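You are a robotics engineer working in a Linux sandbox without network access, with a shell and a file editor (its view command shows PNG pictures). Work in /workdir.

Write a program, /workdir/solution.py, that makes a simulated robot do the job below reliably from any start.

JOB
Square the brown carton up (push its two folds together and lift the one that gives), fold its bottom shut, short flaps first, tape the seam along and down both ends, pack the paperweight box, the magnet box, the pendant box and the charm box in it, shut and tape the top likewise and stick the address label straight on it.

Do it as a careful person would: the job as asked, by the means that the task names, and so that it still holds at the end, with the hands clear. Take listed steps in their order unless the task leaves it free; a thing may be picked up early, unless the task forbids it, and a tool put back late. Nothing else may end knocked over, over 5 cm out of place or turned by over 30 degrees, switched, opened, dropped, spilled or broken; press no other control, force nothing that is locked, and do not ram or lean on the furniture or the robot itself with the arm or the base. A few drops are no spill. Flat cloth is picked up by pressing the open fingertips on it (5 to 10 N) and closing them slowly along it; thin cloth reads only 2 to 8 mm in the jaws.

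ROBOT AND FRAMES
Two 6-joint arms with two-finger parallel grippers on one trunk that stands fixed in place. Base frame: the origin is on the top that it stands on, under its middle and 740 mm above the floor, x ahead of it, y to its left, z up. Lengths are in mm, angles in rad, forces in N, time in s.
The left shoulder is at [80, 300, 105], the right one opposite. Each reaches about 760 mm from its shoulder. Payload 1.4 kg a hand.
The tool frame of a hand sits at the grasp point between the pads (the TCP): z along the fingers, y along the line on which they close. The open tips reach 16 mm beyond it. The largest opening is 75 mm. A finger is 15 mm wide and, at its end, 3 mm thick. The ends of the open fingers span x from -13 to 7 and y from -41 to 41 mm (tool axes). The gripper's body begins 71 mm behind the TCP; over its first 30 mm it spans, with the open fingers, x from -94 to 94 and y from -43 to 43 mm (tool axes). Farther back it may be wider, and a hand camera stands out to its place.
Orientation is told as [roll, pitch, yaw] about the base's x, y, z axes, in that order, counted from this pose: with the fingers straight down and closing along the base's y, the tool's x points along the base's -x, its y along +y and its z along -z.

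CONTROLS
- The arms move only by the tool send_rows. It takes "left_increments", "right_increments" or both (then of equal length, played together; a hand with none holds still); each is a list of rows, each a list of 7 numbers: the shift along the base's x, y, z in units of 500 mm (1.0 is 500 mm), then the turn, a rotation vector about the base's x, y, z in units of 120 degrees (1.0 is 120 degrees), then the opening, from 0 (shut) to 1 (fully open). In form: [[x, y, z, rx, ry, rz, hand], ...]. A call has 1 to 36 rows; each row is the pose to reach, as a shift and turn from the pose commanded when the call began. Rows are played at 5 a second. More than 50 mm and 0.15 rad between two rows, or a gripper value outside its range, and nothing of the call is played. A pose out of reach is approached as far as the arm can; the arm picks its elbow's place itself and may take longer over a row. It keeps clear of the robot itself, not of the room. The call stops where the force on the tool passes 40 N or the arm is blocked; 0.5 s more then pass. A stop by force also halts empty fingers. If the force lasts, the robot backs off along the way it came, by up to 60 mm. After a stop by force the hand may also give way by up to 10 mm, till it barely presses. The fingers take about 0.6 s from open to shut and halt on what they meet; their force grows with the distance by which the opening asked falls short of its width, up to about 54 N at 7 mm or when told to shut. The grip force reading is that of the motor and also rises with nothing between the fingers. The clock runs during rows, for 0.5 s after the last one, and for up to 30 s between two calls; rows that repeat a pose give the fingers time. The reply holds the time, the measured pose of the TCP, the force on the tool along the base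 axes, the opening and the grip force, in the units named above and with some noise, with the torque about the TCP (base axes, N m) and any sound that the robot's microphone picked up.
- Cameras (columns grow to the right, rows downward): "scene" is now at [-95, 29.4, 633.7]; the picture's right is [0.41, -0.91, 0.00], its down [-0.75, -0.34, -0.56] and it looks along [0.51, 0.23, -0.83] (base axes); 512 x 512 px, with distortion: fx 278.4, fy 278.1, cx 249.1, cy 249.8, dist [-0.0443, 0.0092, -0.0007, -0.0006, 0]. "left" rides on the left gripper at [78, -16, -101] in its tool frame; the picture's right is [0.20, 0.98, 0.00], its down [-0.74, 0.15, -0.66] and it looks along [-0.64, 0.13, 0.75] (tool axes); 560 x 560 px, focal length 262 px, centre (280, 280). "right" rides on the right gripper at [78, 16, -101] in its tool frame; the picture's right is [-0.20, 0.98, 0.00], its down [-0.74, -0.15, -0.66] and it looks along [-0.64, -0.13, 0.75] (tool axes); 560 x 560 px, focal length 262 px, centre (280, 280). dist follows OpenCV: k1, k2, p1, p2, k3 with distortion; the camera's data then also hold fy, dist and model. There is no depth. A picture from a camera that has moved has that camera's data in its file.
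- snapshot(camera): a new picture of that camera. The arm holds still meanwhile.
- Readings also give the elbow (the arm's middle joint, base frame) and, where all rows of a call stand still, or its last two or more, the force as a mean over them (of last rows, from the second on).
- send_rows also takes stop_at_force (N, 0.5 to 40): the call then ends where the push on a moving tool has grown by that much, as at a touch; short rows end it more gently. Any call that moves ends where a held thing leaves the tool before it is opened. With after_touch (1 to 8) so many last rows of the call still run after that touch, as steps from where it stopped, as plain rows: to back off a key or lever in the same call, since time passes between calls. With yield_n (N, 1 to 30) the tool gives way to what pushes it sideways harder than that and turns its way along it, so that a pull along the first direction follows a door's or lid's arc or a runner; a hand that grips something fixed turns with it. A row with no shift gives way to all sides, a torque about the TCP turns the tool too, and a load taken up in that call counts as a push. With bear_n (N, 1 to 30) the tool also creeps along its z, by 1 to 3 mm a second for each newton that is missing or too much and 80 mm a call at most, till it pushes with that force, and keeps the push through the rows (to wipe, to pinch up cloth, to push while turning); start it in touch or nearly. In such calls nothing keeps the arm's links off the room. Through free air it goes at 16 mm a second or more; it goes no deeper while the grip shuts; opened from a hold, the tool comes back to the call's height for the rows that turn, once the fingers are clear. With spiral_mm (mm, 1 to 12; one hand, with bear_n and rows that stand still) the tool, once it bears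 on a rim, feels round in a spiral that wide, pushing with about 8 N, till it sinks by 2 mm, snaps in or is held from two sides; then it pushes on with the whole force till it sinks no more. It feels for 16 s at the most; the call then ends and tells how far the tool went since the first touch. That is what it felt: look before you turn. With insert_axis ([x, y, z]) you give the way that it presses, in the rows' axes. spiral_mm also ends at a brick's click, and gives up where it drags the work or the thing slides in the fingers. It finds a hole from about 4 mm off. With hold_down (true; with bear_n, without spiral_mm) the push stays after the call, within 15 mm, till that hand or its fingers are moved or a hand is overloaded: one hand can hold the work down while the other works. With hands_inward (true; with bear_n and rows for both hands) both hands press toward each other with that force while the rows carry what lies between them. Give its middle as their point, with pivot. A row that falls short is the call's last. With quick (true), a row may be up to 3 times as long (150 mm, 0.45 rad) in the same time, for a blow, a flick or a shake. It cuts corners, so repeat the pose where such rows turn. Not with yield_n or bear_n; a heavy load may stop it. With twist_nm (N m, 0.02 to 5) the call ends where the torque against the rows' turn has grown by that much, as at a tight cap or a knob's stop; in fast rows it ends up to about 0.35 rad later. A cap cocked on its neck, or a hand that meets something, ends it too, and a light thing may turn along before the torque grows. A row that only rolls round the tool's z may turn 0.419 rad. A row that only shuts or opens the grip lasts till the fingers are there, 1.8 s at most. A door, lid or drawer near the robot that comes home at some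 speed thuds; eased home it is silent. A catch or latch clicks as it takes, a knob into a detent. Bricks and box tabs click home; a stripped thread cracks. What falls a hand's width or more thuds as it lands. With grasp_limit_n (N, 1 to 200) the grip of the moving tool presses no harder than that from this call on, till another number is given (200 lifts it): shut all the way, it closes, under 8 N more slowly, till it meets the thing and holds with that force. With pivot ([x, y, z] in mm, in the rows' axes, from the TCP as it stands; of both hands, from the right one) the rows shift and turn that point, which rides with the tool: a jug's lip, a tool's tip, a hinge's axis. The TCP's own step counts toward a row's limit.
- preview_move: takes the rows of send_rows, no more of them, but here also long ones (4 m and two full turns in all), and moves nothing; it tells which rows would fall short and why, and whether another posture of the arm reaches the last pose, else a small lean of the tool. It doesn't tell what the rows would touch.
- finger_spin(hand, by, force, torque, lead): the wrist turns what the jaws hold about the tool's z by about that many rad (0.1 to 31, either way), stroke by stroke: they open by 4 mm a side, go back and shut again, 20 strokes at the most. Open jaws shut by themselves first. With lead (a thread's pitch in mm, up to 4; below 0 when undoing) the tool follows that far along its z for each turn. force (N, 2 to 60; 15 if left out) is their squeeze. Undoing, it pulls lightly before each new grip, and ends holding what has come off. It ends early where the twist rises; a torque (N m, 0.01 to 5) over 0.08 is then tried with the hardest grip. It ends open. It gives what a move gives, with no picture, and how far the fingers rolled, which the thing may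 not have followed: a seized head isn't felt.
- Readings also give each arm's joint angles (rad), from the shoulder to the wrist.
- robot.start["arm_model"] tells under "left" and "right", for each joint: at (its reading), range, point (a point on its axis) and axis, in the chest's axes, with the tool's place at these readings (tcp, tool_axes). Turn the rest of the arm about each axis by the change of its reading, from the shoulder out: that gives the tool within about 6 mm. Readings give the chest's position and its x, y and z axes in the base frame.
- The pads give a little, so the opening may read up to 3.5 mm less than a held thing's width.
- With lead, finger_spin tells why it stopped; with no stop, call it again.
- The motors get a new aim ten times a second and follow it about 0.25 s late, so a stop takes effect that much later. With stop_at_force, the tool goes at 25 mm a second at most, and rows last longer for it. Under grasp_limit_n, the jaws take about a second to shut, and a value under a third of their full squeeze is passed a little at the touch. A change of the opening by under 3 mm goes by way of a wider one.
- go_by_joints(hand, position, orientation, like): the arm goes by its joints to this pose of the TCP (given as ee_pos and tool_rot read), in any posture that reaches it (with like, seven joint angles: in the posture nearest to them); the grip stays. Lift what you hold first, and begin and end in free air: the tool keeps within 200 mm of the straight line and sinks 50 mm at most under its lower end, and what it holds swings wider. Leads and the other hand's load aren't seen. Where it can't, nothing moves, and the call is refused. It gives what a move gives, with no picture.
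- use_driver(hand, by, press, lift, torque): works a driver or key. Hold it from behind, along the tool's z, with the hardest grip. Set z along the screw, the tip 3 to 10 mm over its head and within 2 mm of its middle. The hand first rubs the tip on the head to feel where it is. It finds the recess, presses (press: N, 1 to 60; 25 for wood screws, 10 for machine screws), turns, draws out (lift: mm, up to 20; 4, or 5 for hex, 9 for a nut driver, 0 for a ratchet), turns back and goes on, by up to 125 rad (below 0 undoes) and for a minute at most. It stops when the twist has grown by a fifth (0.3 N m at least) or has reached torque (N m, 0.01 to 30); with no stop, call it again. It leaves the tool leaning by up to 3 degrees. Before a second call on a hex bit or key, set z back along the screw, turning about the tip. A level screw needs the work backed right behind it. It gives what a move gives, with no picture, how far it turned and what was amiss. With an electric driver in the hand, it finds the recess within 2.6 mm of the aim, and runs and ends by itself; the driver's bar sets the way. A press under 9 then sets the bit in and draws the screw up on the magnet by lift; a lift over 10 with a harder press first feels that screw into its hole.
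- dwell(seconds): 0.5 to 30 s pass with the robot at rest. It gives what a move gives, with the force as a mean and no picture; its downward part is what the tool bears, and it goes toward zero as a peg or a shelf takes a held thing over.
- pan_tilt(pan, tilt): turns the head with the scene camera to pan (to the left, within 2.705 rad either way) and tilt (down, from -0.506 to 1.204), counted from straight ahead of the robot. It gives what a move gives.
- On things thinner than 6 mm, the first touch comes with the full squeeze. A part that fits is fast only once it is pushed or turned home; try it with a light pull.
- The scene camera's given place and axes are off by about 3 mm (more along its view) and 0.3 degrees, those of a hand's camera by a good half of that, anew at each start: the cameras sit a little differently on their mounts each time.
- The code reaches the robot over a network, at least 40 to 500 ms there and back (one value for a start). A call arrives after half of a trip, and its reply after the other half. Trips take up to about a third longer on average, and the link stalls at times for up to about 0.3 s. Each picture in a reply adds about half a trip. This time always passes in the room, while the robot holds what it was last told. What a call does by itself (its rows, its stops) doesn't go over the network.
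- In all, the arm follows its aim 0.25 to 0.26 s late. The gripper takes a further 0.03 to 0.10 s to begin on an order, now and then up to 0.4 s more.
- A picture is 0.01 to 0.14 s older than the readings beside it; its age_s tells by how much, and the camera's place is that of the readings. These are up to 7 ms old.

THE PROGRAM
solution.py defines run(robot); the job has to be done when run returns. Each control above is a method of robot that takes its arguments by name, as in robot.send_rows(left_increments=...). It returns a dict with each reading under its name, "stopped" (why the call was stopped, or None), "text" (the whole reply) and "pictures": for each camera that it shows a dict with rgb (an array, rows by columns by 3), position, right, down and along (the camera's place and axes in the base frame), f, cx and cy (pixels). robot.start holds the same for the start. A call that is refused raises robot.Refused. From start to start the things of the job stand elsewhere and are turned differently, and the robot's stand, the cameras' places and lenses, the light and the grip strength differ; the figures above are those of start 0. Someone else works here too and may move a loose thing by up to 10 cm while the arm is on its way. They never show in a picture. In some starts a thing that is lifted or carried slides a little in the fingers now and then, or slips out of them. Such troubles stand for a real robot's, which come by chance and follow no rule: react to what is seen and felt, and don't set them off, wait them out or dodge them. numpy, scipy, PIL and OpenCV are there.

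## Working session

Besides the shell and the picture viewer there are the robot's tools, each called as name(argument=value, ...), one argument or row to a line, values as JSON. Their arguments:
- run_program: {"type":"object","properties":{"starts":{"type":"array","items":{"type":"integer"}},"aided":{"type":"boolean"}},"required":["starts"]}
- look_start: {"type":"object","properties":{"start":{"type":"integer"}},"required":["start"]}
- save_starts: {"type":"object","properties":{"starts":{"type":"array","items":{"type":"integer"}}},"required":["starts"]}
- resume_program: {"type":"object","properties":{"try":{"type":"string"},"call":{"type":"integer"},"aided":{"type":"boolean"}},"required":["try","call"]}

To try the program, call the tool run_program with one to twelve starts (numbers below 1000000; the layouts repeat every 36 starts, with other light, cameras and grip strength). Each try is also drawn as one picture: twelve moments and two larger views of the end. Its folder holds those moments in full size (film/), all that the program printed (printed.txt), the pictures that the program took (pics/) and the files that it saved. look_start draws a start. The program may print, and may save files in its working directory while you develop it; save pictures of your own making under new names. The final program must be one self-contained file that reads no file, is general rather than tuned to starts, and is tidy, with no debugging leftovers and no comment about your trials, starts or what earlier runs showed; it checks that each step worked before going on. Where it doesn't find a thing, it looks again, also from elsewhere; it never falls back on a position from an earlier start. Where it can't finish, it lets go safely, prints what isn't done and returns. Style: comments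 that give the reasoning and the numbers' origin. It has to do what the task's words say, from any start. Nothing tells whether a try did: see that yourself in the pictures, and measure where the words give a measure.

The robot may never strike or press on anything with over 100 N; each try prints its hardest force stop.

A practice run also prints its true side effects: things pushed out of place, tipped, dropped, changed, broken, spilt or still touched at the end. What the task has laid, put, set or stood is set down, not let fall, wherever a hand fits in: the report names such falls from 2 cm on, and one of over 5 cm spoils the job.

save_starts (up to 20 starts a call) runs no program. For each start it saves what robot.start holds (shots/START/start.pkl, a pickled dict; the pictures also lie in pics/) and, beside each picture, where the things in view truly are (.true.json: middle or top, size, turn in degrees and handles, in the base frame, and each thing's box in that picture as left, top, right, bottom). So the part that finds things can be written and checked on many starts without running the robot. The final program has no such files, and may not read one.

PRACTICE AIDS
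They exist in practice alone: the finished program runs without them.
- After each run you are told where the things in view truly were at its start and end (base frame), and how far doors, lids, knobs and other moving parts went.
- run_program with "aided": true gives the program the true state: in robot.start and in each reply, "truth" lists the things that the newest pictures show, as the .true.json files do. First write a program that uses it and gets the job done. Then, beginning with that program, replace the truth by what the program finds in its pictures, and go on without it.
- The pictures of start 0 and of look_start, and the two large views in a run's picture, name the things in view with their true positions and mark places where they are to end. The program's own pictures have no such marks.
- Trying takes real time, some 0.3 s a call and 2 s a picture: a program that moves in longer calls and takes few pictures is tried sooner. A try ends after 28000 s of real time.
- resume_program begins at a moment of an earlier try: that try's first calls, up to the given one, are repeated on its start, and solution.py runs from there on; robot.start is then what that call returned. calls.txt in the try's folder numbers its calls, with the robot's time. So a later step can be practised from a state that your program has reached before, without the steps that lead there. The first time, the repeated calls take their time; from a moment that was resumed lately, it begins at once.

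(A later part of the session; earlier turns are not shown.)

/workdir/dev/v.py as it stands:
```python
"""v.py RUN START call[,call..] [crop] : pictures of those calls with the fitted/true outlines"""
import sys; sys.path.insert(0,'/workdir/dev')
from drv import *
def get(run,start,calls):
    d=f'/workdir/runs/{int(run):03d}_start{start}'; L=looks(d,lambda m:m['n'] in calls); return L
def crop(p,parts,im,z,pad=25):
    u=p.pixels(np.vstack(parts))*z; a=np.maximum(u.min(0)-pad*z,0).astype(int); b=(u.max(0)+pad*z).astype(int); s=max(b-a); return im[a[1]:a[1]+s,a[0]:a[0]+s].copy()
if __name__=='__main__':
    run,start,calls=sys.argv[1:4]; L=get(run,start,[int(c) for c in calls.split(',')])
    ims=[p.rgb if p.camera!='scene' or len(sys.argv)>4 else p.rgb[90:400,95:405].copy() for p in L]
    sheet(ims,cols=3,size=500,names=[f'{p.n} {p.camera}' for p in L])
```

run_program(
  starts=[2405,2446,1325,10,16,22,32,13],
  aided=true,
)

```text
start 2405: the program ran to its end; ended at 302 s after 183 calls; force stops 0; side effects: none; picture: runs/114_start2405/film.png
truly, at the start (base frame, mm): paperweight box middle [284.0, -597.0, 28.0], turned -136.0 degrees; brown carton inside top [322.0, -340.0, 74.0], turned 90.0 degrees; magnet box middle [209.0, -664.0, 28.0], turned -144.0 degrees; pendant box middle [351.0, -672.0, 28.0], turned -141.0 degrees; charm box middle [276.0, -739.0, 28.0], turned -133.0 degrees; address label middle [308.0, 125.0, 75.0], turned 90.0 degrees; brown carton front bottom flap middle [363.0, -340.0, 2.0], turned to 0.0 degrees (shut 90.0, open 0.0); brown carton left bottom flap middle [359.0, -370.0, 8.0], turned to 0.0 degrees (shut 90.0, open 0.0); brown carton back bottom flap middle [363.0, -200.0, 11.0], turned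 to 0.0 degrees (shut 90.0, open 0.0); brown carton left wall middle [277.0, -370.0, 8.0], turned to 2.0 degrees (shut 90.0, open 0.0); brown carton back wall middle [277.0, -200.0, 11.0], turned to 178.0 degrees (shut 90.0, open 0.0); label feeder middle [282.0, 125.0, 38.0], turned 90.0 degrees; brown carton front top flap middle [191.0, -340.0, 2.0], turned to 0.0 degrees (shut 90.0, open 0.0); brown carton left top flap middle [195.0, -370.0, 8.0], turned to 0.0 degrees (shut 90.0, open 0.0); brown carton back top flap middle [191.0, -200.0, 11.0], turned to 0.0 degrees (shut 90.0, open 0.0); red tape gun middle [242.0, -15.0, 29.0], turned 180.0 degrees
truly, at the end (base frame, mm): brown carton middle [338.0, -93.0, 122.0], turned 74.0 degrees; paperweight box middle [284.0, -597.0, 28.0], turned -136.0 degrees; brown carton inside top [269.0, -73.0, 166.0], turned 74.0 degrees; pendant box middle [351.0, -672.0, 28.0], turned -141.0 degrees; charm box middle [276.0, -739.0, 28.0], turned -133.0 degrees; address label middle [308.0, 125.0, 75.0], turned 90.0 degrees; red tape gun middle [342.0, 314.0, 29.0], turned -159.0 degrees; brown carton left bottom flap middle [240.0, -171.0, 204.0], turned to 0.4 degrees (shut 90.0, open 0.0); brown carton left wall middle [240.0, -171.0, 122.0], turned to 90.1 degrees (shut 90.0, open 0.0); brown carton front bottom flap middle [337.0, -93.0, 208.0], turned to 0.8 degrees (shut 90.0, open 0.0); brown carton left top flap middle [240.0, -171.0, 39.0], turned to 0.0 degrees (shut 90.0, open 0.0); goods board middle [280.0, -668.0, 4.0], turned -139.0 degrees; label feeder middle [282.0, 125.0, 38.0], turned 90.0 degrees; brown carton back bottom flap middle [200.0, -54.0, 208.0], turned to 0.0 degrees (shut 90.0, open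 0.0); brown carton front top flap middle [337.0, -93.0, 35.0], turned to 1.4 degrees (shut 90.0, open 0.0); brown carton back wall middle [200.0, -54.0, 122.0], turned to 89.9 degrees (shut 90.0, open 0.0)
truly, parts that move: brown carton front bottom flap turns from 90 (shut) to 0 (open) degrees: 0 at the start, 0 to 0.9 on the way, 0.8 at the end; brown carton left bottom flap turns from 90 (shut) to 0 (open) degrees: 0 at the start, 0 to 0.5 on the way, 0.4 at the end; brown carton back bottom flap turns from 90 (shut) to 0 (open) degrees: 0 at the start, 0 to 0 on the way, 0 at the end; brown carton left wall turns from 90 (shut) to 0 (open) degrees: 2 at the start, 2 to 135 on the way, 90.1 at the end; brown carton back wall turns from 90 (shut) to 0 (open) degrees: 178 at the start, 45 to 178 on the way, 89.9 at the end; brown carton front top flap turns from 90 (shut) to 0 (open) degrees: 0 at the start, 0 to 1.9 on the way, 1.4 at the end; brown carton left top flap turns from 90 (shut) to 0 (open) degrees: 0 at the start, 0 to 0 on the way, 0 at the end; brown carton back top flap turns from 90 (shut) to 0 (open) degrees: 0 at the start, 0 to 0.6 on the way, 0.5 at the end

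start 2446: the program ran to its end; ended at 285 s after 191 calls; force stops 0; side effects: order goods was pushed out of place; picture: runs/114_start2446/film.png
truly, at the start (base frame, mm): brown carton middle [246.0, 304.0, 2.0], turned 173.0 degrees; paperweight box middle [281.0, -56.0, 28.0], turned -156.0 degrees; brown carton inside top [252.0, 348.0, 74.0], turned 173.0 degrees; magnet box middle [187.0, -91.0, 28.0], turned -164.0 degrees; pendant box middle [316.0, -149.0, 28.0], turned -161.0 degrees; charm box middle [222.0, -184.0, 28.0], turned -153.0 degrees; address label middle [231.0, 680.0, 75.0], turned 75.0 degrees; brown carton left wall middle [276.0, 300.0, 8.0], turned to 2.0 degrees (shut 90.0, open 0.0); brown carton left bottom flap middle [286.0, 381.0, 8.0], turned to 0.0 degrees (shut 90.0, open 0.0); brown carton left top flap middle [265.0, 218.0, 8.0], turned to 0.0 degrees (shut 90.0, open 0.0); brown carton front bottom flap middle [257.0, 389.0, 2.0], turned to 0.0 degrees (shut 90.0, open 0.0); brown carton front top flap middle [235.0, 218.0, 2.0], turned to 0.0 degrees (shut 90.0, open 0.0); goods board middle [252.0, -120.0, 4.0], turned -159.0 degrees; red tape gun middle [212.0, 504.0, 29.0], turned 179.0 degrees; brown carton back wall middle [107.0, 322.0, 11.0], turned to 178.0 degrees (shut 90.0, open 0.0); brown carton back bottom flap middle [118.0, 407.0, 11.0], turned to 0.0 degrees (shut 90.0, open 0.0)
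truly, at the end (base frame, mm): brown carton middle [380.0, -33.0, 122.0], turned 88.0 degrees; paperweight box middle [336.0, -248.0, 28.0], turned -157.0 degrees; brown carton inside top [308.0, -31.0, 166.0], turned 88.0 degrees; magnet box middle [242.0, -282.0, 28.0], turned -165.0 degrees; pendant box middle [370.0, -342.0, 28.0], turned -162.0 degrees; charm box middle [276.0, -376.0, 28.0], turned -154.0 degrees; address label middle [231.0, 680.0, 75.0], turned 75.0 degrees; goods board middle [306.0, -312.0, 4.0], turned -160.0 degrees; red tape gun middle [212.0, 504.0, 29.0], turned 179.0 degrees; brown carton left bottom flap middle [304.0, -132.0, 204.0], turned to 0.3 degrees (shut 90.0, open 0.0); brown carton left wall middle [304.0, -132.0, 122.0], turned to 89.9 degrees (shut 90.0, open 0.0); brown carton right bottom flap middle [312.0, 71.0, 204.0], turned to -0.1 degrees (shut 90.0, open 0.0); brown carton right wall middle [312.0, 71.0, 122.0], turned to 89.9 degrees (shut 90.0, open 0.0); brown carton front bottom flap middle [379.0, -33.0, 208.0], turned to 0.4 degrees (shut 90.0, open 0.0); brown carton back bottom flap middle [236.0, -28.0, 208.0], turned to 0.5 degrees (shut 90.0, open 0.0); brown carton back wall middle [236.0, -28.0, 122.0], turned to 90.1 degrees (shut 90.0, open 0.0)
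truly, parts that move: brown carton left wall turns from 90 (shut) to 0 (open) degrees: 2 at the start, 2 to 135 on the way, 89.9 at the end; brown carton left bottom flap turns from 90 (shut) to 0 (open) degrees: 0 at the start, 0 to 0.4 on the way, 0.3 at the end; brown carton left top flap turns from 90 (shut) to 0 (open) degrees: 0 at the start, 0 to 6.9 on the way, 1.3 at the end; brown carton front bottom flap turns from 90 (shut) to 0 (open) degrees: 0 at the start, 0 to 0.4 on the way, 0.4 at the end; brown carton front top flap turns from 90 (shut) to 0 (open) degrees: 0 at the start, -1.2 to 0 on the way, 0 at the end; brown carton back wall turns from 90 (shut) to 0 (open) degrees: 178 at the start, 45 to 178 on the way, 90.1 at the end; brown carton back bottom flap turns from 90 (shut) to 0 (open) degrees: 0 at the start, 0 to 1 on the way, 0.5 at the end; brown carton back top flap turns from 90 (shut) to 0 (open) degrees: 0 at the start, 0 to 0.1 on the way, 0.1 at the end

start 1325: the program ran to its end; ended at 266 s after 164 calls; force stops 0; side effects: none; picture: runs/114_start1325/film.png
truly, at the start (base frame, mm): paperweight box middle [284.0, -597.0, 28.0], turned -136.0 degrees; brown carton inside top [322.0, -340.0, 74.0], turned 90.0 degrees; magnet box middle [209.0, -664.0, 28.0], turned -144.0 degrees; pendant box middle [351.0, -672.0, 28.0], turned -141.0 degrees; charm box middle [276.0, -739.0, 28.0], turned -133.0 degrees; address label middle [308.0, 125.0, 75.0], turned 90.0 degrees; brown carton front bottom flap middle [363.0, -340.0, 2.0], turned to 0.0 degrees (shut 90.0, open 0.0); brown carton left bottom flap middle [359.0, -370.0, 8.0], turned to 0.0 degrees (shut 90.0, open 0.0); brown carton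 back bottom flap middle [363.0, -200.0, 11.0], turned to 0.0 degrees (shut 90.0, open 0.0); brown carton left wall middle [277.0, -370.0, 8.0], turned to 2.0 degrees (shut 90.0, open 0.0); brown carton back wall middle [277.0, -200.0, 11.0], turned to 178.0 degrees (shut 90.0, open 0.0); label feeder middle [282.0, 125.0, 38.0], turned 90.0 degrees; brown carton front top flap middle [191.0, -340.0, 2.0], turned to 0.0 degrees (shut 90.0, open 0.0); brown carton left top flap middle [195.0, -370.0, 8.0], turned to 0.0 degrees (shut 90.0, open 0.0); brown carton back top flap middle [191.0, -200.0, 11.0], turned to 0.0 degrees (shut 90.0, open 0.0); red tape gun middle [242.0, -15.0, 29.0], turned 180.0 degrees
truly, at the end (base frame, mm): brown carton middle [351.0, -95.0, 122.0], turned 71.0 degrees; paperweight box middle [284.0, -597.0, 28.0], turned -136.0 degrees; brown carton inside top [283.0, -72.0, 166.0], turned 71.0 degrees; pendant box middle [351.0, -672.0, 28.0], turned -141.0 degrees; charm box middle [276.0, -739.0, 28.0], turned -133.0 degrees; address label middle [308.0, 125.0, 75.0], turned 90.0 degrees; red tape gun middle [322.0, 323.0, 29.0], turned -160.0 degrees; brown carton left bottom flap middle [249.0, -169.0, 204.0], turned to 0.4 degrees (shut 90.0, open 0.0); brown carton left wall middle [249.0, -170.0, 122.0], turned to 90.7 degrees (shut 90.0, open 0.0); brown carton front bottom flap middle [350.0, -95.0, 208.0], turned to 0.8 degrees (shut 90.0, open 0.0); brown carton left top flap middle [250.0, -169.0, 39.0], turned to 1.2 degrees (shut 90.0, open 0.0); goods board middle [280.0, -668.0, 4.0], turned -139.0 degrees; label feeder middle [282.0, 125.0, 38.0], turned 90.0 degrees; brown carton back bottom flap middle [214.0,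 -51.0, 208.0], turned to 0.0 degrees (shut 90.0, open 0.0); brown carton front top flap middle [351.0, -95.0, 35.0], turned to 0.1 degrees (shut 90.0, open 0.0); brown carton back wall middle [214.0, -51.0, 122.0], turned to 89.3 degrees (shut 90.0, open 0.0)
truly, parts that move: brown carton front bottom flap turns from 90 (shut) to 0 (open) degrees: 0 at the start, 0 to 0.8 on the way, 0.8 at the end; brown carton left bottom flap turns from 90 (shut) to 0 (open) degrees: 0 at the start, 0 to 0.5 on the way, 0.4 at the end; brown carton back bottom flap turns from 90 (shut) to 0 (open) degrees: 0 at the start, 0 to 0 on the way, 0 at the end; brown carton left wall turns from 90 (shut) to 0 (open) degrees: 2 at the start, 2 to 135 on the way, 90.7 at the end; brown carton back wall turns from 90 (shut) to 0 (open) degrees: 178 at the start, 45 to 178 on the way, 89.3 at the end; brown carton front top flap turns from 90 (shut) to 0 (open) degrees: 0 at the start, 0 to 0.3 on the way, 0.1 at the end; brown carton left top flap turns from 90 (shut) to 0 (open) degrees: 0 at the start, 0 to 5.8 on the way, 1.2 at the end; brown carton back top flap turns from 90 (shut) to 0 (open) degrees: 0 at the start, 0 to 0.6 on the way, 0.3 at the end

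start 10: the program ran to its end; ended at 304 s after 185 calls; force stops 0; side effects: none; picture: runs/114_start10/film.png
truly, at the start (base frame, mm): paperweight box middle [116.0, -616.0, 28.0], turned 23.0 degrees; brown carton inside top [319.0, -189.0, 74.0], turned 176.0 degrees; magnet box middle [210.0, -582.0, 28.0], turned 15.0 degrees; pendant box middle [82.0, -523.0, 28.0], turned 18.0 degrees; charm box middle [175.0, -488.0, 28.0], turned 26.0 degrees; address label middle [331.0, 150.0, 75.0], turned 105.0 degrees; brown carton left top flap middle [340.0, -318.0, 8.0], turned to 0.0 degrees (shut 90.0, open 0.0); brown carton left wall middle [346.0, -236.0, 8.0], turned to 2.0 degrees (shut 90.0, open 0.0); brown carton front top flap middle [310.0, -320.0, 2.0], turned to 0.0 degrees (shut 90.0, open 0.0); brown carton left bottom flap middle [351.0, -154.0, 8.0], turned to 0.0 degrees (shut 90.0, open 0.0); label feeder middle [306.0, 143.0, 38.0], turned 105.0 degrees; brown carton front bottom flap middle [321.0, -148.0, 2.0], turned to 0.0 degrees (shut 90.0, open 0.0); brown carton back top flap middle [171.0, -311.0, 11.0], turned to 0.0 degrees (shut 90.0, open 0.0); brown carton back wall middle [176.0, -225.0, 11.0], turned to 178.0 degrees (shut 90.0, open 0.0); brown carton back bottom flap middle [182.0, -139.0, 11.0], turned to 0.0 degrees (shut 90.0, open 0.0); red tape gun middle [219.0, -23.0, 29.0], turned 174.0 degrees
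truly, at the end (base frame, mm): brown carton middle [378.0, -73.0, 122.0], turned 88.0 degrees; brown carton inside top [306.0, -71.0, 166.0], turned 88.0 degrees; magnet box middle [210.0, -582.0, 28.0], turned 15.0 degrees; pendant box middle [82.0, -523.0, 28.0], turned 18.0 degrees; charm box middle [175.0, -488.0, 28.0], turned 26.0 degrees; address label middle [331.0, 150.0, 75.0], turned 105.0 degrees; red tape gun middle [339.0, 321.0, 29.0], turned -159.0 degrees; brown carton left bottom flap middle [302.0, -172.0, 204.0], turned to 0.4 degrees (shut 90.0, open 0.0); brown carton left wall middle [302.0, -172.0, 122.0], turned to 89.9 degrees (shut 90.0, open 0.0); goods board middle [146.0, -552.0, 4.0], turned 20.0 degrees; label feeder middle [306.0, 143.0, 38.0], turned 105.0 degrees; brown carton front bottom flap middle [377.0, -73.0, 208.0], turned to 0.1 degrees (shut 90.0, open 0.0); brown carton back bottom flap middle [234.0, -68.0, 208.0], turned to 0.4 degrees (shut 90.0, open 0.0); brown carton back wall middle [234.0, -68.0, 122.0], turned to 90.1 degrees (shut 90.0, open 0.0); brown carton right bottom flap middle [309.0, 31.0, 204.0], turned to 0.0 degrees (shut 90.0, open 0.0); brown carton right wall middle [309.0, 31.0, 122.0], turned to 89.9 degrees (shut 90.0, open 0.0)
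truly, parts that move: brown carton left top flap turns from 90 (shut) to 0 (open) degrees: 0 at the start, 0 to 1.1 on the way, 1.1 at the end; brown carton left wall turns from 90 (shut) to 0 (open) degrees: 2 at the start, 2 to 135 on the way, 89.9 at the end; brown carton front top flap turns from 90 (shut) to 0 (open) degrees: 0 at the start, 0 to 1 on the way, 1 at the end; brown carton left bottom flap turns from 90 (shut) to 0 (open) degrees: 0 at the start, 0 to 0.5 on the way, 0.4 at the end; brown carton front bottom flap turns from 90 (shut) to 0 (open) degrees: 0 at the start, -0.1 to 0.1 on the way, 0.1 at the end; brown carton back top flap turns from 90 (shut) to 0 (open) degrees: 0 at the start, 0 to 0.6 on the way, 0.5 at the end; brown carton back wall turns from 90 (shut) to 0 (open) degrees: 178 at the start, 45 to 178 on the way, 90.1 at the end; brown carton back bottom flap turns from 90 (shut) to 0 (open) degrees: 0 at the start, 0 to 0.6 on the way, 0.4 at the end

start 16: the program ran to its end; ended at 269 s after 183 calls; force stops 0; side effects: none; picture: runs/114_start16/film.png
truly, at the start (base frame, mm): paperweight box middle [281.0, -750.0, 28.0], turned 52.0 degrees; brown carton inside top [302.0, -388.0, 74.0], turned 87.0 degrees; magnet box middle [347.0, -674.0, 28.0], turned 44.0 degrees; pendant box middle [205.0, -684.0, 28.0], turned 47.0 degrees; charm box middle [271.0, -608.0, 28.0], turned 55.0 degrees; address label middle [308.0, 125.0, 75.0], turned 90.0 degrees; brown carton back bottom flap middle [350.0, -250.0, 11.0], turned to 0.0 degrees (shut 90.0, open 0.0); brown carton front bottom flap middle [343.0, -390.0, 2.0], turned to 0.0 degrees (shut 90.0, open 0.0); brown carton left bottom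 flap middle [338.0, -420.0, 8.0], turned to 0.0 degrees (shut 90.0, open 0.0); brown carton back wall middle [264.0, -246.0, 11.0], turned to 178.0 degrees (shut 90.0, open 0.0); brown carton left wall middle [256.0, -416.0, 8.0], turned to 2.0 degrees (shut 90.0, open 0.0); label feeder middle [282.0, 125.0, 38.0], turned 90.0 degrees; brown carton back top flap middle [178.0, -242.0, 11.0], turned to 0.0 degrees (shut 90.0, open 0.0); brown carton front top flap middle [171.0, -381.0, 2.0], turned to 0.0 degrees (shut 90.0, open 0.0); brown carton left top flap middle [173.0, -412.0, 8.0], turned to 0.0 degrees (shut 90.0, open 0.0); red tape gun middle [242.0, -15.0, 29.0], turned 180.0 degrees
truly, at the end (base frame, mm): brown carton middle [340.0, -93.0, 122.0], turned 74.0 degrees; paperweight box middle [281.0, -750.0, 28.0], turned 52.0 degrees; brown carton inside top [271.0, -74.0, 166.0], turned 74.0 degrees; magnet box middle [347.0, -674.0, 28.0], turned 44.0 degrees; charm box middle [271.0, -608.0, 28.0], turned 55.0 degrees; address label middle [308.0, 125.0, 75.0], turned 90.0 degrees; red tape gun middle [322.0, 315.0, 29.0], turned -160.0 degrees; brown carton left bottom flap middle [244.0, -172.0, 204.0], turned to 0.4 degrees (shut 90.0, open 0.0); brown carton left wall middle [243.0, -172.0, 122.0], turned to 89.8 degrees (shut 90.0, open 0.0); brown carton front bottom flap middle [340.0, -93.0, 208.0], turned to 0.3 degrees (shut 90.0, open 0.0); label feeder middle [282.0, 125.0, 38.0], turned 90.0 degrees; goods board middle [276.0, -679.0, 4.0], turned 49.0 degrees; brown carton back bottom flap middle [202.0, -55.0, 208.0], turned to 0.0 degrees (shut 90.0, open 0.0); brown carton front top flap middle [340.0, -93.0, 35.0], turned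 to 0.5 degrees (shut 90.0, open 0.0); brown carton right bottom flap middle [298.0, 24.0, 204.0], turned to 0.0 degrees (shut 90.0, open 0.0); brown carton back wall middle [202.0, -55.0, 122.0], turned to 90.2 degrees (shut 90.0, open 0.0)
truly, parts that move: brown carton back bottom flap turns from 90 (shut) to 0 (open) degrees: 0 at the start, 0 to 0 on the way, 0 at the end; brown carton front bottom flap turns from 90 (shut) to 0 (open) degrees: 0 at the start, 0 to 0.3 on the way, 0.3 at the end; brown carton left bottom flap turns from 90 (shut) to 0 (open) degrees: 0 at the start, 0 to 0.5 on the way, 0.4 at the end; brown carton back wall turns from 90 (shut) to 0 (open) degrees: 178 at the start, 45 to 178 on the way, 90.2 at the end; brown carton left wall turns from 90 (shut) to 0 (open) degrees: 2 at the start, 2 to 135 on the way, 89.8 at the end; brown carton back top flap turns from 90 (shut) to 0 (open) degrees: 0 at the start, 0 to 0.6 on the way, 0.6 at the end; brown carton front top flap turns from 90 (shut) to 0 (open) degrees: 0 at the start, 0 to 0.5 on the way, 0.5 at the end; brown carton left top flap turns from 90 (shut) to 0 (open) degrees: 0 at the start, 0 to 0.1 on the way, 0.1 at the end

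start 22: the program ran to its end; ended at 261 s after 179 calls; force stops 0; side effects: none; picture: runs/114_start22/film.png
truly, at the start (base frame, mm): paperweight box middle [173.0, -712.0, 28.0], turned -33.0 degrees; brown carton inside top [282.0, -338.0, 74.0], turned 82.0 degrees; magnet box middle [253.0, -771.0, 28.0], turned -41.0 degrees; pendant box middle [232.0, -631.0, 28.0], turned -38.0 degrees; charm box middle [313.0, -691.0, 28.0], turned -30.0 degrees; address label middle [324.0, 129.0, 75.0], turned 85.0 degrees; brown carton front bottom flap middle [323.0, -343.0, 2.0], turned to 0.0 degrees (shut 90.0, open 0.0); brown carton back bottom flap middle [341.0, -204.0, 11.0], turned to 0.0 degrees (shut 90.0, open 0.0); brown carton left bottom flap middle [315.0, -372.0, 8.0], turned to 0.0 degrees (shut 90.0, open 0.0); brown carton back wall middle [256.0, -193.0, 11.0], turned to 178.0 degrees (shut 90.0, open 0.0); label feeder middle [299.0, 131.0, 38.0], turned 85.0 degrees; brown carton left wall middle [234.0, -362.0, 8.0], turned to 2.0 degrees (shut 90.0, open 0.0); brown carton front top flap middle [152.0, -320.0, 2.0], turned to 0.0 degrees (shut 90.0, open 0.0); brown carton left top flap middle [152.0, -351.0, 8.0], turned to 0.0 degrees (shut 90.0, open 0.0); brown carton back top flap middle [170.0, -182.0, 11.0], turned to 0.0 degrees (shut 90.0, open 0.0); red tape gun middle [225.0, -15.0, 29.0], turned 180.0 degrees
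truly, at the end (base frame, mm): brown carton middle [357.0, -98.0, 122.0], turned 73.0 degrees; paperweight box middle [173.0, -712.0, 28.0], turned -33.0 degrees; brown carton inside top [288.0, -77.0, 166.0], turned 73.0 degrees; magnet box middle [253.0, -771.0, 28.0], turned -41.0 degrees; pendant box middle [232.0, -631.0, 28.0], turned -38.0 degrees; charm box middle [313.0, -691.0, 28.0], turned -30.0 degrees; address label middle [324.0, 129.0, 75.0], turned 85.0 degrees; red tape gun middle [303.0, 324.0, 29.0], turned -160.0 degrees; brown carton left bottom flap middle [258.0, -174.0, 204.0], turned to 0.4 degrees (shut 90.0, open 0.0); brown carton left wall middle [258.0, -174.0, 122.0], turned to 89.5 degrees (shut 90.0, open 0.0); brown carton front bottom flap middle [356.0, -98.0, 208.0], turned to 0.3 degrees (shut 90.0, open 0.0); label feeder middle [299.0, 131.0, 38.0], turned 85.0 degrees; brown carton back bottom flap middle [219.0, -56.0, 208.0], turned to 0.0 degrees (shut 90.0, open 0.0); brown carton front top flap middle [356.0, -98.0, 35.0], turned to 1.0 degrees (shut 90.0, open 0.0); goods board middle [243.0, -701.0, 4.0], turned -36.0 degrees; brown carton back wall middle [219.0, -56.0, 122.0], turned to 90.5 degrees (shut 90.0, open 0.0)
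truly, parts that move: brown carton front bottom flap turns from 90 (shut) to 0 (open) degrees: 0 at the start, 0 to 0.3 on the way, 0.3 at the end; brown carton back bottom flap turns from 90 (shut) to 0 (open) degrees: 0 at the start, 0 to 0 on the way, 0 at the end; brown carton left bottom flap turns from 90 (shut) to 0 (open) degrees: 0 at the start, 0 to 0.5 on the way, 0.4 at the end; brown carton back wall turns from 90 (shut) to 0 (open) degrees: 178 at the start, 45 to 178 on the way, 90.5 at the end; brown carton left wall turns from 90 (shut) to 0 (open) degrees: 2 at the start, 2 to 135 on the way, 89.5 at the end; brown carton front top flap turns from 90 (shut) to 0 (open) degrees: 0 at the start, 0 to 1.4 on the way, 1 at the end; brown carton left top flap turns from 90 (shut) to 0 (open) degrees: 0 at the start, 0 to 0.1 on the way, 0.1 at the end; brown carton back top flap turns from 90 (shut) to 0 (open) degrees: 0 at the start, 0 to 0.6 on the way, 0.4 at the end

start 32: the program ran to its end; ended at 217 s after 146 calls; force stops 0; side effects: none; picture: runs/114_start32/film.png
truly, at the start (base frame, mm): paperweight box middle [263.0, -734.0, 28.0], turned 23.0 degrees; brown carton inside top [273.0, -322.0, 74.0], turned 129.0 degrees; magnet box middle [357.0, -700.0, 28.0], turned 15.0 degrees; pendant box middle [229.0, -640.0, 28.0], turned 18.0 degrees; charm box middle [323.0, -606.0, 28.0], turned 26.0 degrees; address label middle [324.0, 153.0, 75.0], turned 90.0 degrees; brown carton left bottom flap middle [321.0, -322.0, 8.0], turned to 0.0 degrees (shut 90.0, open 0.0); brown carton front bottom flap middle [305.0, -296.0, 2.0], turned to 0.0 degrees (shut 90.0, open 0.0); label feeder middle [298.0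, 153.0, 38.0], turned 90.0 degrees; brown carton left wall middle [257.0, -373.0, 8.0], turned to 2.0 degrees (shut 90.0, open 0.0); brown carton back bottom flap middle [218.0, -187.0, 11.0], turned to 0.0 degrees (shut 90.0, open 0.0); brown carton left top flap middle [192.0, -425.0, 8.0], turned to 0.0 degrees (shut 90.0, open 0.0); brown carton back wall middle [150.0, -241.0, 11.0], turned to 178.0 degrees (shut 90.0, open 0.0); brown carton front top flap middle [170.0, -404.0, 2.0], turned to 0.0 degrees (shut 90.0, open 0.0); red tape gun middle [254.0, -20.0, 29.0], turned -175.0 degrees; brown carton back top flap middle [83.0, -295.0, 11.0], turned to 0.0 degrees (shut 90.0, open 0.0)
truly, at the end (base frame, mm): brown carton middle [375.0, -72.0, 122.0], turned 87.0 degrees; paperweight box middle [263.0, -734.0, 28.0], turned 23.0 degrees; brown carton inside top [304.0, -69.0, 166.0], turned 87.0 degrees; magnet box middle [357.0, -700.0, 28.0], turned 15.0 degrees; pendant box middle [229.0, -640.0, 28.0], turned 18.0 degrees; charm box middle [323.0, -606.0, 28.0], turned 26.0 degrees; address label middle [324.0, 153.0, 75.0], turned 90.0 degrees; red tape gun middle [341.0, 323.0, 29.0], turned -161.0 degrees; brown carton left bottom flap middle [299.0, -171.0, 204.0], turned to 0.0 degrees (shut 90.0, open 0.0); brown carton left wall middle [299.0, -171.0, 122.0], turned to 90.1 degrees (shut 90.0, open 0.0); label feeder middle [298.0, 153.0, 38.0], turned 90.0 degrees; goods board middle [293.0, -670.0, 4.0], turned 20.0 degrees; brown carton front bottom flap middle [375.0, -72.0, 208.0], turned to 0.4 degrees (shut 90.0, open 0.0); brown carton back bottom flap middle [232.0, -66.0, 208.0], turned to 0.5 degrees (shut 90.0, open 0.0); brown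 carton back wall middle [232.0, -66.0, 122.0], turned to 89.9 degrees (shut 90.0, open 0.0); brown carton right bottom flap middle [309.0, 33.0, 204.0], turned to -0.1 degrees (shut 90.0, open 0.0)
truly, parts that move: brown carton left bottom flap turns from 90 (shut) to 0 (open) degrees: 0 at the start, 0 to 0 on the way, 0 at the end; brown carton front bottom flap turns from 90 (shut) to 0 (open) degrees: 0 at the start, 0 to 0.4 on the way, 0.4 at the end; brown carton left wall turns from 90 (shut) to 0 (open) degrees: 2 at the start, 2 to 135 on the way, 90.1 at the end; brown carton back bottom flap turns from 90 (shut) to 0 (open) degrees: 0 at the start, 0 to 0.6 on the way, 0.5 at the end; brown carton left top flap turns from 90 (shut) to 0 (open) degrees: 0 at the start, 0 to 5.5 on the way, 1.2 at the end; brown carton back wall turns from 90 (shut) to 0 (open) degrees: 178 at the start, 45 to 178 on the way, 89.9 at the end; brown carton front top flap turns from 90 (shut) to 0 (open) degrees: 0 at the start, 0 to 0.1 on the way, 0.1 at the end; brown carton back top flap turns from 90 (shut) to 0 (open) degrees: 0 at the start, 0 to 0 on the way, 0 at the end

start 13: the program ran to its end; ended at 273 s after 167 calls; force stops 0; side effects: none; picture: runs/114_start13/film.png
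truly, at the start (base frame, mm): brown carton middle [247.0, -187.0, 2.0], turned 98.0 degrees; paperweight box middle [182.0, -502.0, 28.0], turned -129.0 degrees; brown carton inside top [292.0, -181.0, 74.0], turned 98.0 degrees; magnet box middle [115.0, -576.0, 28.0], turned -137.0 degrees; pendant box middle [257.0, -568.0, 28.0], turned -134.0 degrees; charm box middle [190.0, -643.0, 28.0], turned -126.0 degrees; address label middle [277.0, 312.0, 75.0], turned 121.0 degrees; brown carton left bottom flap middle [333.0, -205.0, 8.0], turned to 0.0 degrees (shut 90.0, open 0.0); label feeder middle [254.0, 299.0, 38.0], turned 121.0 degrees; brown carton front bottom flap middle [333.0, -175.0, 2.0], turned to 0.0 degrees (shut 90.0, open 0.0); brown carton left wall middle [252.0, -217.0, 8.0], turned to 2.0 degrees (shut 90.0, open 0.0); brown carton left top flap middle [170.0, -229.0, 8.0], turned to 0.0 degrees (shut 90.0, open 0.0); brown carton front top flap middle [162.0, -199.0, 2.0], turned to 0.0 degrees (shut 90.0, open 0.0); red tape gun middle [208.0, 115.0, 29.0], turned -175.0 degrees; brown carton back bottom flap middle [313.0, -37.0, 11.0], turned to 0.0 degrees (shut 90.0, open 0.0); brown carton back wall middle [228.0, -49.0, 11.0], turned to 178.0 degrees (shut 90.0, open 0.0)
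truly, at the end (base frame, mm): brown carton middle [375.0, -30.0, 122.0], turned 90.0 degrees; paperweight box middle [182.0, -502.0, 28.0], turned -129.0 degrees; brown carton inside top [303.0, -30.0, 166.0], turned 90.0 degrees; pendant box middle [257.0, -568.0, 28.0], turned -134.0 degrees; address label middle [277.0, 312.0, 75.0], turned 121.0 degrees; label feeder middle [254.0, 299.0, 38.0], turned 121.0 degrees; red tape gun middle [220.0, 456.0, 29.0], turned -169.0 degrees; brown carton left bottom flap middle [303.0, -131.0, 204.0], turned to 0.4 degrees (shut 90.0, open 0.0); brown carton left wall middle [303.0, -131.0, 122.0], turned to 88.9 degrees (shut 90.0, open 0.0); goods board middle [186.0, -572.0, 4.0], turned -132.0 degrees; brown carton right bottom flap middle [303.0, 73.0, 204.0], turned to -0.0 degrees (shut 90.0, open 0.0); brown carton right wall middle [302.0, 73.0, 122.0], turned to 88.9 degrees (shut 90.0, open 0.0); brown carton front bottom flap middle [374.0, -30.0, 208.0], turned to 1.1 degrees (shut 90.0, open 0.0); brown carton back bottom flap middle [231.0, -28.0, 208.0], turned to 0.0 degrees (shut 90.0, open 0.0); brown carton back wall middle [231.0, -28.0, 122.0], turned to 91.1 degrees (shut 90.0, open 0.0); brown carton back top flap middle [232.0, -28.0, 35.0], turned to 0.5 degrees (shut 90.0, open 0.0)
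truly, parts that move: brown carton left bottom flap turns from 90 (shut) to 0 (open) degrees: 0 at the start, 0 to 0.5 on the way, 0.4 at the end; brown carton front bottom flap turns from 90 (shut) to 0 (open) degrees: 0 at the start, 0 to 1.1 on the way, 1.1 at the end; brown carton left wall turns from 90 (shut) to 0 (open) degrees: 2 at the start, 2 to 135 on the way, 88.9 at the end; brown carton left top flap turns from 90 (shut) to 0 (open) degrees: 0 at the start, 0 to 0 on the way, 0 at the end; brown carton front top flap turns from 90 (shut) to 0 (open) degrees: 0 at the start, 0 to 0.5 on the way, 0.5 at the end; brown carton back bottom flap turns from 90 (shut) to 0 (open) degrees: 0 at the start, 0 to 0 on the way, 0 at the end; brown carton back wall turns from 90 (shut) to 0 (open) degrees: 178 at the start, 45 to 178 on the way, 91.1 at the end; brown carton back top flap turns from 90 (shut) to 0 (open) degrees: 0 at the start, 0 to 0.6 on the way, 0.5 at the end
```

```bash
cd /workdir; for s in 2405 2446 1325 10 16 22 32 13; do echo "== $s"; grep -E "While|FAILED|open_carton:15[0-9]|raise_walls:1[78][0-9]|bring_into|set_creases|SEE square|SEE stand|CONFIRM carton|tumble:26[0-9]|^tumble" runs/114_start$s/log.txt | sed -E 's/L \[[^]]*\] off/L/' | cut -c1-150 | grep -vE "set_creases|raise_walls:17[0-4]" ; done; grep -n "def stand_on_top" -A22 src/e_carton.py | head -5
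```

```text
== 2405
100 CONFIRM carton [ 278. -273.] [90.] ov 0.98 was [ 277. -272.] [89.]
114 CONFIRM carton [ 304. -262.] [90.] ov 0.97 was [ 306. -262.] [90.]
122 186s open_carton:153 L[-3 -2 -6] 1d F[-3 7 -2] g6 R [303 -408  11] off[-8 16 8] 5d F[-1 -1 -2] g0
FAILED square_up:210 Trouble: FORCED
While squaring the carton up: FORCED.
143 226s raise_walls:176 L[-3 -2 -4] 1d F[-3 7 -1] g30 R [294 -443  16] off[-5 19 13] 5d F[-1 -0 -1] g0
144 230s bring_into_reach:187 L[2 -6 -5] 0d F[2 -1 1] g30 R [295 -211  12] off[-4 7 9] 3d F[-0 -2 1] g0
149 SEE square_up:212 carton [ 288. -121.] [97. 80.] ov 0.97 | true [ 284. -108.   73.] a=-84 ez=[-99. -11.   0.] th=80 
tumble [(216, 'left', 135, -90, 14, -75), (324, 'left', 135, -90, 14, -95), (339, 'left', 135, -90, 20, -75), (341, 'left', 135, -90, 20, -95)]
156 CONFIRM carton [ 288. -121.] [96. 80.] ov 0.98 was [ 288. -121.] [97. 80.]
FAILED stand_on_top_flaps:305 tumble:287 check:33 Trouble: the carton has slipped from the hands
While standing it bottom up: the carton has slipped from the hands.
== 2446
123 CONFIRM carton [178. 313.] [172.] ov 0.98 was [176. 313.] [172.]
135 CONFIRM carton [331. 122.] [129.] ov 0.98 was [331. 123.] [129.]
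147 CONFIRM carton [327. 116.] [92.] ov 0.98 was [327. 115.] [92.]
161 CONFIRM carton [291. 122.] [89.] ov 0.98 was [292. 122.] [90.]
169 244s open_carton:153 L[-5 -2 -3] 2d F[2 2 0] g6 R [287 -36  4] off[3 7 7] 2d F[2 -2 -2] g0
174 SEE square_up:212 carton [296.  23.] [88. 83.] ov 0.98 | true [294.  33.  73.] a=-92 ez=[-100.    3.   -0.] th=80 
tumble [(69, 'left', 195, -90, 14, -30), (69, 'left', 195, -90, 14, -50), (77, 'left', 210, -90, 14, -50), (80, 'left', 210, -90, 14, -30)]
180 CONFIRM carton [295.  23.] [88. 83.] ov 0.98 was [296.  23.] [88. 83.]
188 SEE stand_on_top_flaps:310 carton [306. -31.] [87. -0. -0. -1.  0.] ov 0.98 | true [308. -31. 122.] a=-92 ez=[   0.   -0. -100.] th=90 
== 1325
102 CONFIRM carton [ 279. -271.] [90.] ov 0.99 was [ 277. -270.] [90.]
116 CONFIRM carton [ 306. -262.] [89.] ov 0.98 was [ 307. -262.] [90.]
124 190s open_carton:153 L[-3 -3 -5] 1d F[-2 4 1] g6 R [302 -408  10] off[-8 16 6] 4d F[1 -1 -1] g0
125 193s bring_into_reach:187 L[-0 -6 -7] 0d F[2 -1 1] g6 R [305 -205  13] off[-5 11 9] 4d F[-0 -2 -0] g0
130 SEE square_up:212 carton [ 315. -127.] [85. 82.] ov 0.97 | true [ 313. -118.   73.] a=-94 ez=[-100.    7.    0.] th=81 
tumble [(483, 'left', 135, -90, 14, -72), (585, 'left', 135, -90, 14, -92), (601, 'left', 135, -90, 20, -92), (601, 'left', 135, -90, 20, -72)]
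137 CONFIRM carton [ 315. -126.] [86. 82.] ov 0.97 was [ 315. -127.] [85. 82.]
FAILED stand_on_top_flaps:305 tumble:287 check:33 Trouble: the carton has slipped from the hands
While standing it bottom up: the carton has slipped from the hands.
== 10
95 CONFIRM carton [ 245. -234.] [175.] ov 0.98 was [ 244. -231.] [176.]
107 CONFIRM carton [ 320. -170.] [135.] ov 0.98 was [ 320. -171.] [135.]
119 CONFIRM carton [ 321. -215.] [91.] ov 0.98 was [ 320. -218.] [90.]
133 CONFIRM carton [ 310. -234.] [89.] ov 0.95 was [ 312. -232.] [89.]
141 216s open_carton:153 L[-1 -1 -6] 1d F[-2 5 -2] g6 R [309 -381  2] off[-5 13 5] 4d F[1 -1 -3] g0
FAILED square_up:210 Trouble: FORCED
While squaring the carton up: FORCED.
161 255s raise_walls:176 L[-0 -3 0] 2d F[-3 8 -1] g30 R [290 -424  14] off[-4 18 15] 6d F[-1 0 1] g0
162 259s bring_into_reach:187 L[2 -8 -1] 1d F[2 -1 2] g30 R [292 -209  7] off[-3 6 8] 3d F[1 -2 2] g0
167 SEE square_up:212 carton [ 286. -114.] [94. 80.] ov 0.96 | true [ 283. -100.   73.] a=-86 ez=[-100.   -7.    0.] th=81 
tumble [(149, 'left', 135, -90, 14, -71), (182, 'left', 135, -90, 14, -116), (182, 'left', 135, -90, 14, -91), (195, 'left', 135, -90, 20, -116)]
174 CONFIRM carton [ 286. -113.] [94. 81.] ov 0.97 was [ 286. -114.] [94. 80.]
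182 SEE stand_on_top_flaps:310 carton [306. -72.] [87. -1.  1. -0. -0.] ov 0.99 | true [306. -71. 122.] a=-92 ez=[  -0.   -0. -100.] th=90 
== 16
100 CONFIRM carton [ 261. -319.] [87.] ov 0.98 was [ 259. -318.] [86.]
114 CONFIRM carton [ 284. -262.] [90.] ov 0.97 was [ 285. -263.] [90.]
122 166s open_carton:153 L[-2 -2 -6] 0d F[-3 8 -1] g6 R [282 -408  6] off[-8 15 6] 4d F[-1 -1 -2] g0
FAILED square_up:210 Trouble: FORCED
While squaring the carton up: FORCED.
143 202s raise_walls:176 L[-1 -3 -3] 1d F[-2 6 -1] g29 R [272 -439  11] off[-3 17 12] 5d F[0 -1 0] g0
144 206s bring_into_reach:187 L[3 -7 -3] 0d F[1 -1 2] g29 R [272 -212  8] off[-3 7 8] 3d F[0 -2 1] g0
149 SEE square_up:212 carton [ 268. -116.] [93. 79.] ov 0.97 | true [ 267. -103.   72.] a=-87 ez=[-100.   -5.    0.] th=79 
tumble [(255, 'left', 135, -90, 14, -75), (330, 'left', 135, -90, 14, -95), (330, 'left', 135, -90, 14, -120), (347, 'left', 135, -90, 20, -75)]
156 CONFIRM carton [ 268. -116.] [93. 80.] ov 0.98 was [ 268. -116.] [93. 79.]
FAILED stand_on_top_flaps:305 tumble:287 check:33 Trouble: the carton has slipped from the hands
While standing it bottom up: the carton has slipped from the hands.
== 22
97 CONFIRM carton [ 246. -263.] [82.] ov 0.98 was [ 245. -262.] [82.]
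111 CONFIRM carton [ 282. -261.] [91.] ov 0.97 was [ 284. -262.] [92.]
119 160s open_carton:153 L[-2 -1 -7] 1d F[-2 5 -1] g6 R [279 -406  6] off[-7 14 7] 4d F[2 -5 -3] g0
FAILED square_up:210 Trouble: FORCED
While squaring the carton up: FORCED.
139 195s raise_walls:176 L[1 -2 -2] 1d F[-1 6 -1] g30 R [273 -447  12] off[-6 19 13] 5d F[-0 0 0] g0
140 199s bring_into_reach:187 L[2 -8 -3] 1d F[0 -0 -0] g30 R [276 -213  6] off[-4 4 7] 2d F[2 -3 1] g0
145 SEE square_up:212 carton [ 265. -119.] [98. 78.] ov 0.97 | true [ 262. -105.   73.] a=-83 ez=[-99. -13.   0.] th=79 
tumble [(201, 'left', 135, -90, 14, -74), (240, 'left', 135, -90, 14, -94), (243, 'left', 135, -90, 14, -119), (257, 'left', 135, -90, 20, -74)]
152 CONFIRM carton [ 265. -118.] [97. 79.] ov 0.98 was [ 265. -119.] [98. 78.]
FAILED stand_on_top_flaps:305 tumble:287 check:33 Trouble: the carton has slipped from the hands
While standing it bottom up: the carton has slipped from the hands.
== 32
100 CONFIRM carton [ 195. -298.] [129.] ov 0.98 was [ 193. -298.] [128.]
114 CONFIRM carton [ 295. -225.] [91.] ov 0.96 was [ 295. -227.] [90.]
122 172s open_carton:153 L[-3 -2 -6] 0d F[-2 6 -1] g6 R [287 -373  5] off[-8 13 6] 4d F[-1 -1 -1] g0
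123 176s bring_into_reach:187 L[-0 -5 -6] 1d F[1 -1 2] g6 R [292 -183  11] off[-3 9 11] 4d F[0 -2 0] g0
128 SEE square_up:212 carton [ 298. -114.] [89. 80.] ov 0.96 | true [ 297. -100.   73.] a=-91 ez=[-100.    2.    0.] th=80 
tumble [(153, 'left', 135, -90, 14, -68), (188, 'left', 135, -90, 14, -93), (204, 'left', 135, -90, 20, -68), (206, 'left', 135, -90, 20, -93)]
135 CONFIRM carton [ 298. -113.] [89. 80.] ov 0.97 was [ 298. -114.] [89. 80.]
143 SEE stand_on_top_flaps:310 carton [302. -68.] [87. -1.  1. -0.  0.] ov 0.99 | true [304. -69. 122.] a=-93 ez=[   0.   -0. -100.] th=90 
== 13
102 CONFIRM carton [ 238. -116.] [98.] ov 0.97 was [ 238. -118.] [98.]
116 CONFIRM carton [ 283. -103.] [90.] ov 0.97 was [ 283. -102.] [90.]
124 194s open_carton:153 L[-5 -0 -6] 1d F[-2 4 -0] g6 R [275 -255  0] off[-7 7 2] 2d F[1 -3 -2] g0
FAILED square_up:210 Trouble: FORCED
While squaring the carton up: FORCED.
142 226s raise_walls:176 L[1 -10 13] 4d F[-2 3 3] g30 R [268 -278  6] off[-5 9 7] 3d F[2 -2 1] g0
143 228s bring_into_reach:187 L[5 -12 13] 4d F[1 -1 4] g30 R [273 -168  9] off[0 5 10] 3d F[-1 -3 1] g0
148 SEE square_up:212 carton [267. -44.] [93. 81.] ov 0.97 | true [263. -32.  73.] a=-87 ez=[-100.   -5.    0.] th=81 
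tumble [(99, 'right', 195, -90, -14, -30), (111, 'right', 195, -90, -20, -30), (163, 'left', 135, -90, 14, -75), (175, 'left', 135, -90, 14, -50)]
155 CONFIRM carton [267. -44.] [93. 81.] ov 0.98 was [267. -44.] [93. 81.]
164 SEE stand_on_top_flaps:310 carton [303. -29.] [90. -0.  0. -1. -1.] ov 0.99 | true [303. -29. 122.] a=-90 ez=[  -0.   -0. -100.] th=89 
291:def stand_on_top_flaps(bench):
292-    """Turns the open carton so that its bottom flaps, which lie away from the robot, point up. It is held above its
293-    middle and toward these flaps, for the hands to clear the table before and after. The two open fingertips lie
294-    across their wall more than along it, which keeps the carton square."""
295-    if bench.form == 'upturned':        # a failed attempt may leave it standing, or let its walls sink
```

```bash
cd /workdir; for s in 114_start1325 114_start16 114_start10 114_start32 110_start1325; do echo "== $s"; grep -E "tumble|REVIEW|   carton" runs/$s/log.txt | head -12 | tail -10| cut -c1-170; done; python dev/v.py 114 1325 137,138,139,140,141,142 >/dev/null 2>&1; ls runs/114_start1325/film
```

```text
== 114_start1325
132 212s tumble:275 L [354 77 127] off[-2 1 -0] 1d F[-4 1 -2] g30
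133 213s tumble:275 L [345 21 109] off[2 0 4] 7d F[-1 -1 1] g50
134 215s tumble:275 R [322 -248  89] off[0 -2 -0] 1d F[2 -3 1] g0
135 216s tumble:276 L [343 10 104] off[1 3 -1] 3d F[-2 1 -0] g50 R [324 -233  90] off[0 -2 -0] 1d F[2 -3 0] g0
136 217s tumble:276 L [342  6 105] off[1 3 -0] 3d F[-2 1 -1] g50 R [322 -232  90] off[-1 -2 -1] 1d F[3 -2 0] g0
138 218s tumble:278 L [341 -5 107] off[1 2 3] 1d F[-4 4 -0] g50 R [326 -220  93] off[2 -2 1] 0d F[2 -4 1] g0
139 219s tumble:280 L [341 -9 108] off[0 -4 4] 2d F[-5 8 -1] g50 R [320 -217  94] off[-4 3 2] 1d F[-2 -5 -0] g0
140 227s tumble:283 L [265 23 175] off[-9 -13 13] 5d F[-2 2 -3] g50 R [278 -164 173] off[-9 14 12] 5d F[3 -4 1] g0
141 228s tumble:285 L [269 16 162] off[-6 -21 29] 9d F[-1 4 -0] g50 R [278 -164 149] off[-9 14 16] 5d F[-0 -1 1] g0
142 230s tumble:286 L [274 65 146] off[1 -1 -3] 0d F[0 -2 -1] g50 R [287 -207 148] off[-2 1 -0] 0d F[-2 3 -1] g0
== 114_start16
   carton [ 267. -330.] [93. 47.] | [ 267. -278.   52.] a=-87 ez=[-100.   -5.   -2.] th=44 
tumble [(255, 'left', 135, -90, 14, -75), (330, 'left', 135, -90, 14, -95), (330, 'left', 135, -90, 14, -120), (347, 'left', 135, -90, 20, -75)]
151 222s tumble:275 L [257 62 200] off[-3 1 -2] 1d F[-5 -1 -1] g29
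152 224s tumble:275 L [280 38 111] off[3 -0 6] 1d F[1 0 1] g51
153 225s tumble:275 R [290 -231  88] off[1 -3 -2] 1d F[3 -3 0] g0
154 226s tumble:276 L [279 24 111] off[1 0 6] 1d F[-0 1 0] g51 R [289 -217  89] off[1 -3 -2] 1d F[2 -3 1] g0
155 227s tumble:276 L [278 24 105] off[2 0 6] 1d F[2 1 1] g51 R [289 -214  90] off[1 -3 -2] 1d F[2 -3 -1] g0
157 228s tumble:278 L [275 13 106] off[-3 3 2] 1d F[-4 3 -1] g51 R [291 -202  94] off[3 -2 2] 1d F[0 -3 0] g0
158 229s tumble:280 L [278  9 108] off[-0 -3 4] 1d F[-3 8 1] g50 R [287 -200  96] off[-1 3 4] 1d F[-2 -7 -1] g0
159 236s tumble:283 L [268 21 176] off[-6 -12 15] 5d F[1 3 -2] g50 R [279 -168 172] off[-8 14 10] 5d F[3 -4 1] g0
== 114_start10
   carton [ 284. -314.] [94. 45.] | [ 280. -260.   51.] a=-87 ez=[-100.   -6.   -0.] th=42 
tumble [(149, 'left', 135, -90, 14, -71), (182, 'left', 135, -90, 14, -116), (182, 'left', 135, -90, 14, -91), (195, 'left', 135, -90, 20, -116)]
169 277s tumble:275 L [267 65 196] off[-2 -1 -2] 1d F[-4 -2 -1] g29
170 278s tumble:275 L [295 39 113] off[2 -1 7] 1d F[1 0 2] g50
171 280s tumble:275 R [309 -230  88] off[-0 -2 -1] 1d F[4 -3 1] g0
172 281s tumble:276 L [295 25 111] off[2 -0 7] 1d F[-1 1 1] g50 R [309 -216  89] off[1 -3 -2] 1d F[3 -3 0] g0
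173 282s tumble:276 L [294 25 104] off[2 -0 6] 1d F[0 1 2] g50 R [309 -213  91] off[2 -3 -2] 1d F[1 -2 -0] g0
175 284s tumble:278 L [292 14 105] off[-2 2 1] 1d F[2 4 -0] g50 R [310 -201  93] off[2 -1 2] 1d F[2 -6 2] g0
176 285s tumble:280 L [294 11 106] off[-0 -2 3] 1d F[-5 6 -1] g50 R [307 -198  94] off[-0 3 3] 1d F[3 -9 0] g0
177 292s tumble:283 L [281 35 171] off[6 -1 9] 3d F[-0 8 -3] g50 R [283 -172 163] off[-4 5 1] 2d F[3 -8 0] g0
== 114_start32
130 192s tumble:275 L [382 122 233] off[-2 -0 -2] 0d F[-1 -1 -1] g30
131 194s tumble:275 L [318 42 105] off[0 3 -0] 1d F[-2 0 -0] g50
132 196s tumble:275 R [312 -231  89] off[0 -3 -1] 1d F[3 -2 1] g0
133 197s tumble:276 L [316 29 104] off[-1 4 -1] 1d F[1 2 0] g50 R [313 -218  90] off[1 -4 -1] 1d F[2 -2 1] g0
134 197s tumble:276 L [317 26 104] off[-2 5 -1] 1d F[-4 -0 0] g50 R [312 -214  91] off[1 -4 -1] 1d F[1 -2 1] g0
136 199s tumble:278 L [318 12 105] off[0 1 1] 1d F[2 3 1] g50 R [314 -202  93] off[2 -2 1] 0d F[2 -5 1] g0
137 200s tumble:280 L [318  8 106] off[1 -4 2] 2d F[1 6 1] g50 R [310 -200  94] off[-2 2 2] 1d F[0 -7 -1] g0
138 206s tumble:283 L [279 35 177] off[4 -3 16] 4d F[2 7 -2] g50 R [282 -168 164] off[-6 6 2] 3d F[2 -6 0] g0
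139 208s tumble:285 L [278 33 151] off[4 -7 18] 4d F[1 8 -1] g50 R [281 -170 135] off[-6 3 2] 2d F[-0 -7 0] g0
140 210s tumble:286 L [271 70 143] off[-1 -0 -6] 1d F[-1 -1 -1] g50 R [287 -204 145] off[-2 0 -4] 1d F[-1 2 -2] g0
== 110_start1325
00_0s.png
01_13s.png
02_28s.png
03_51s.png
04_82s.png
05_115s.png
06_134s.png
07_158s.png
08_176s.png
09_216s.png
10_255s.png
11_266s.png
```

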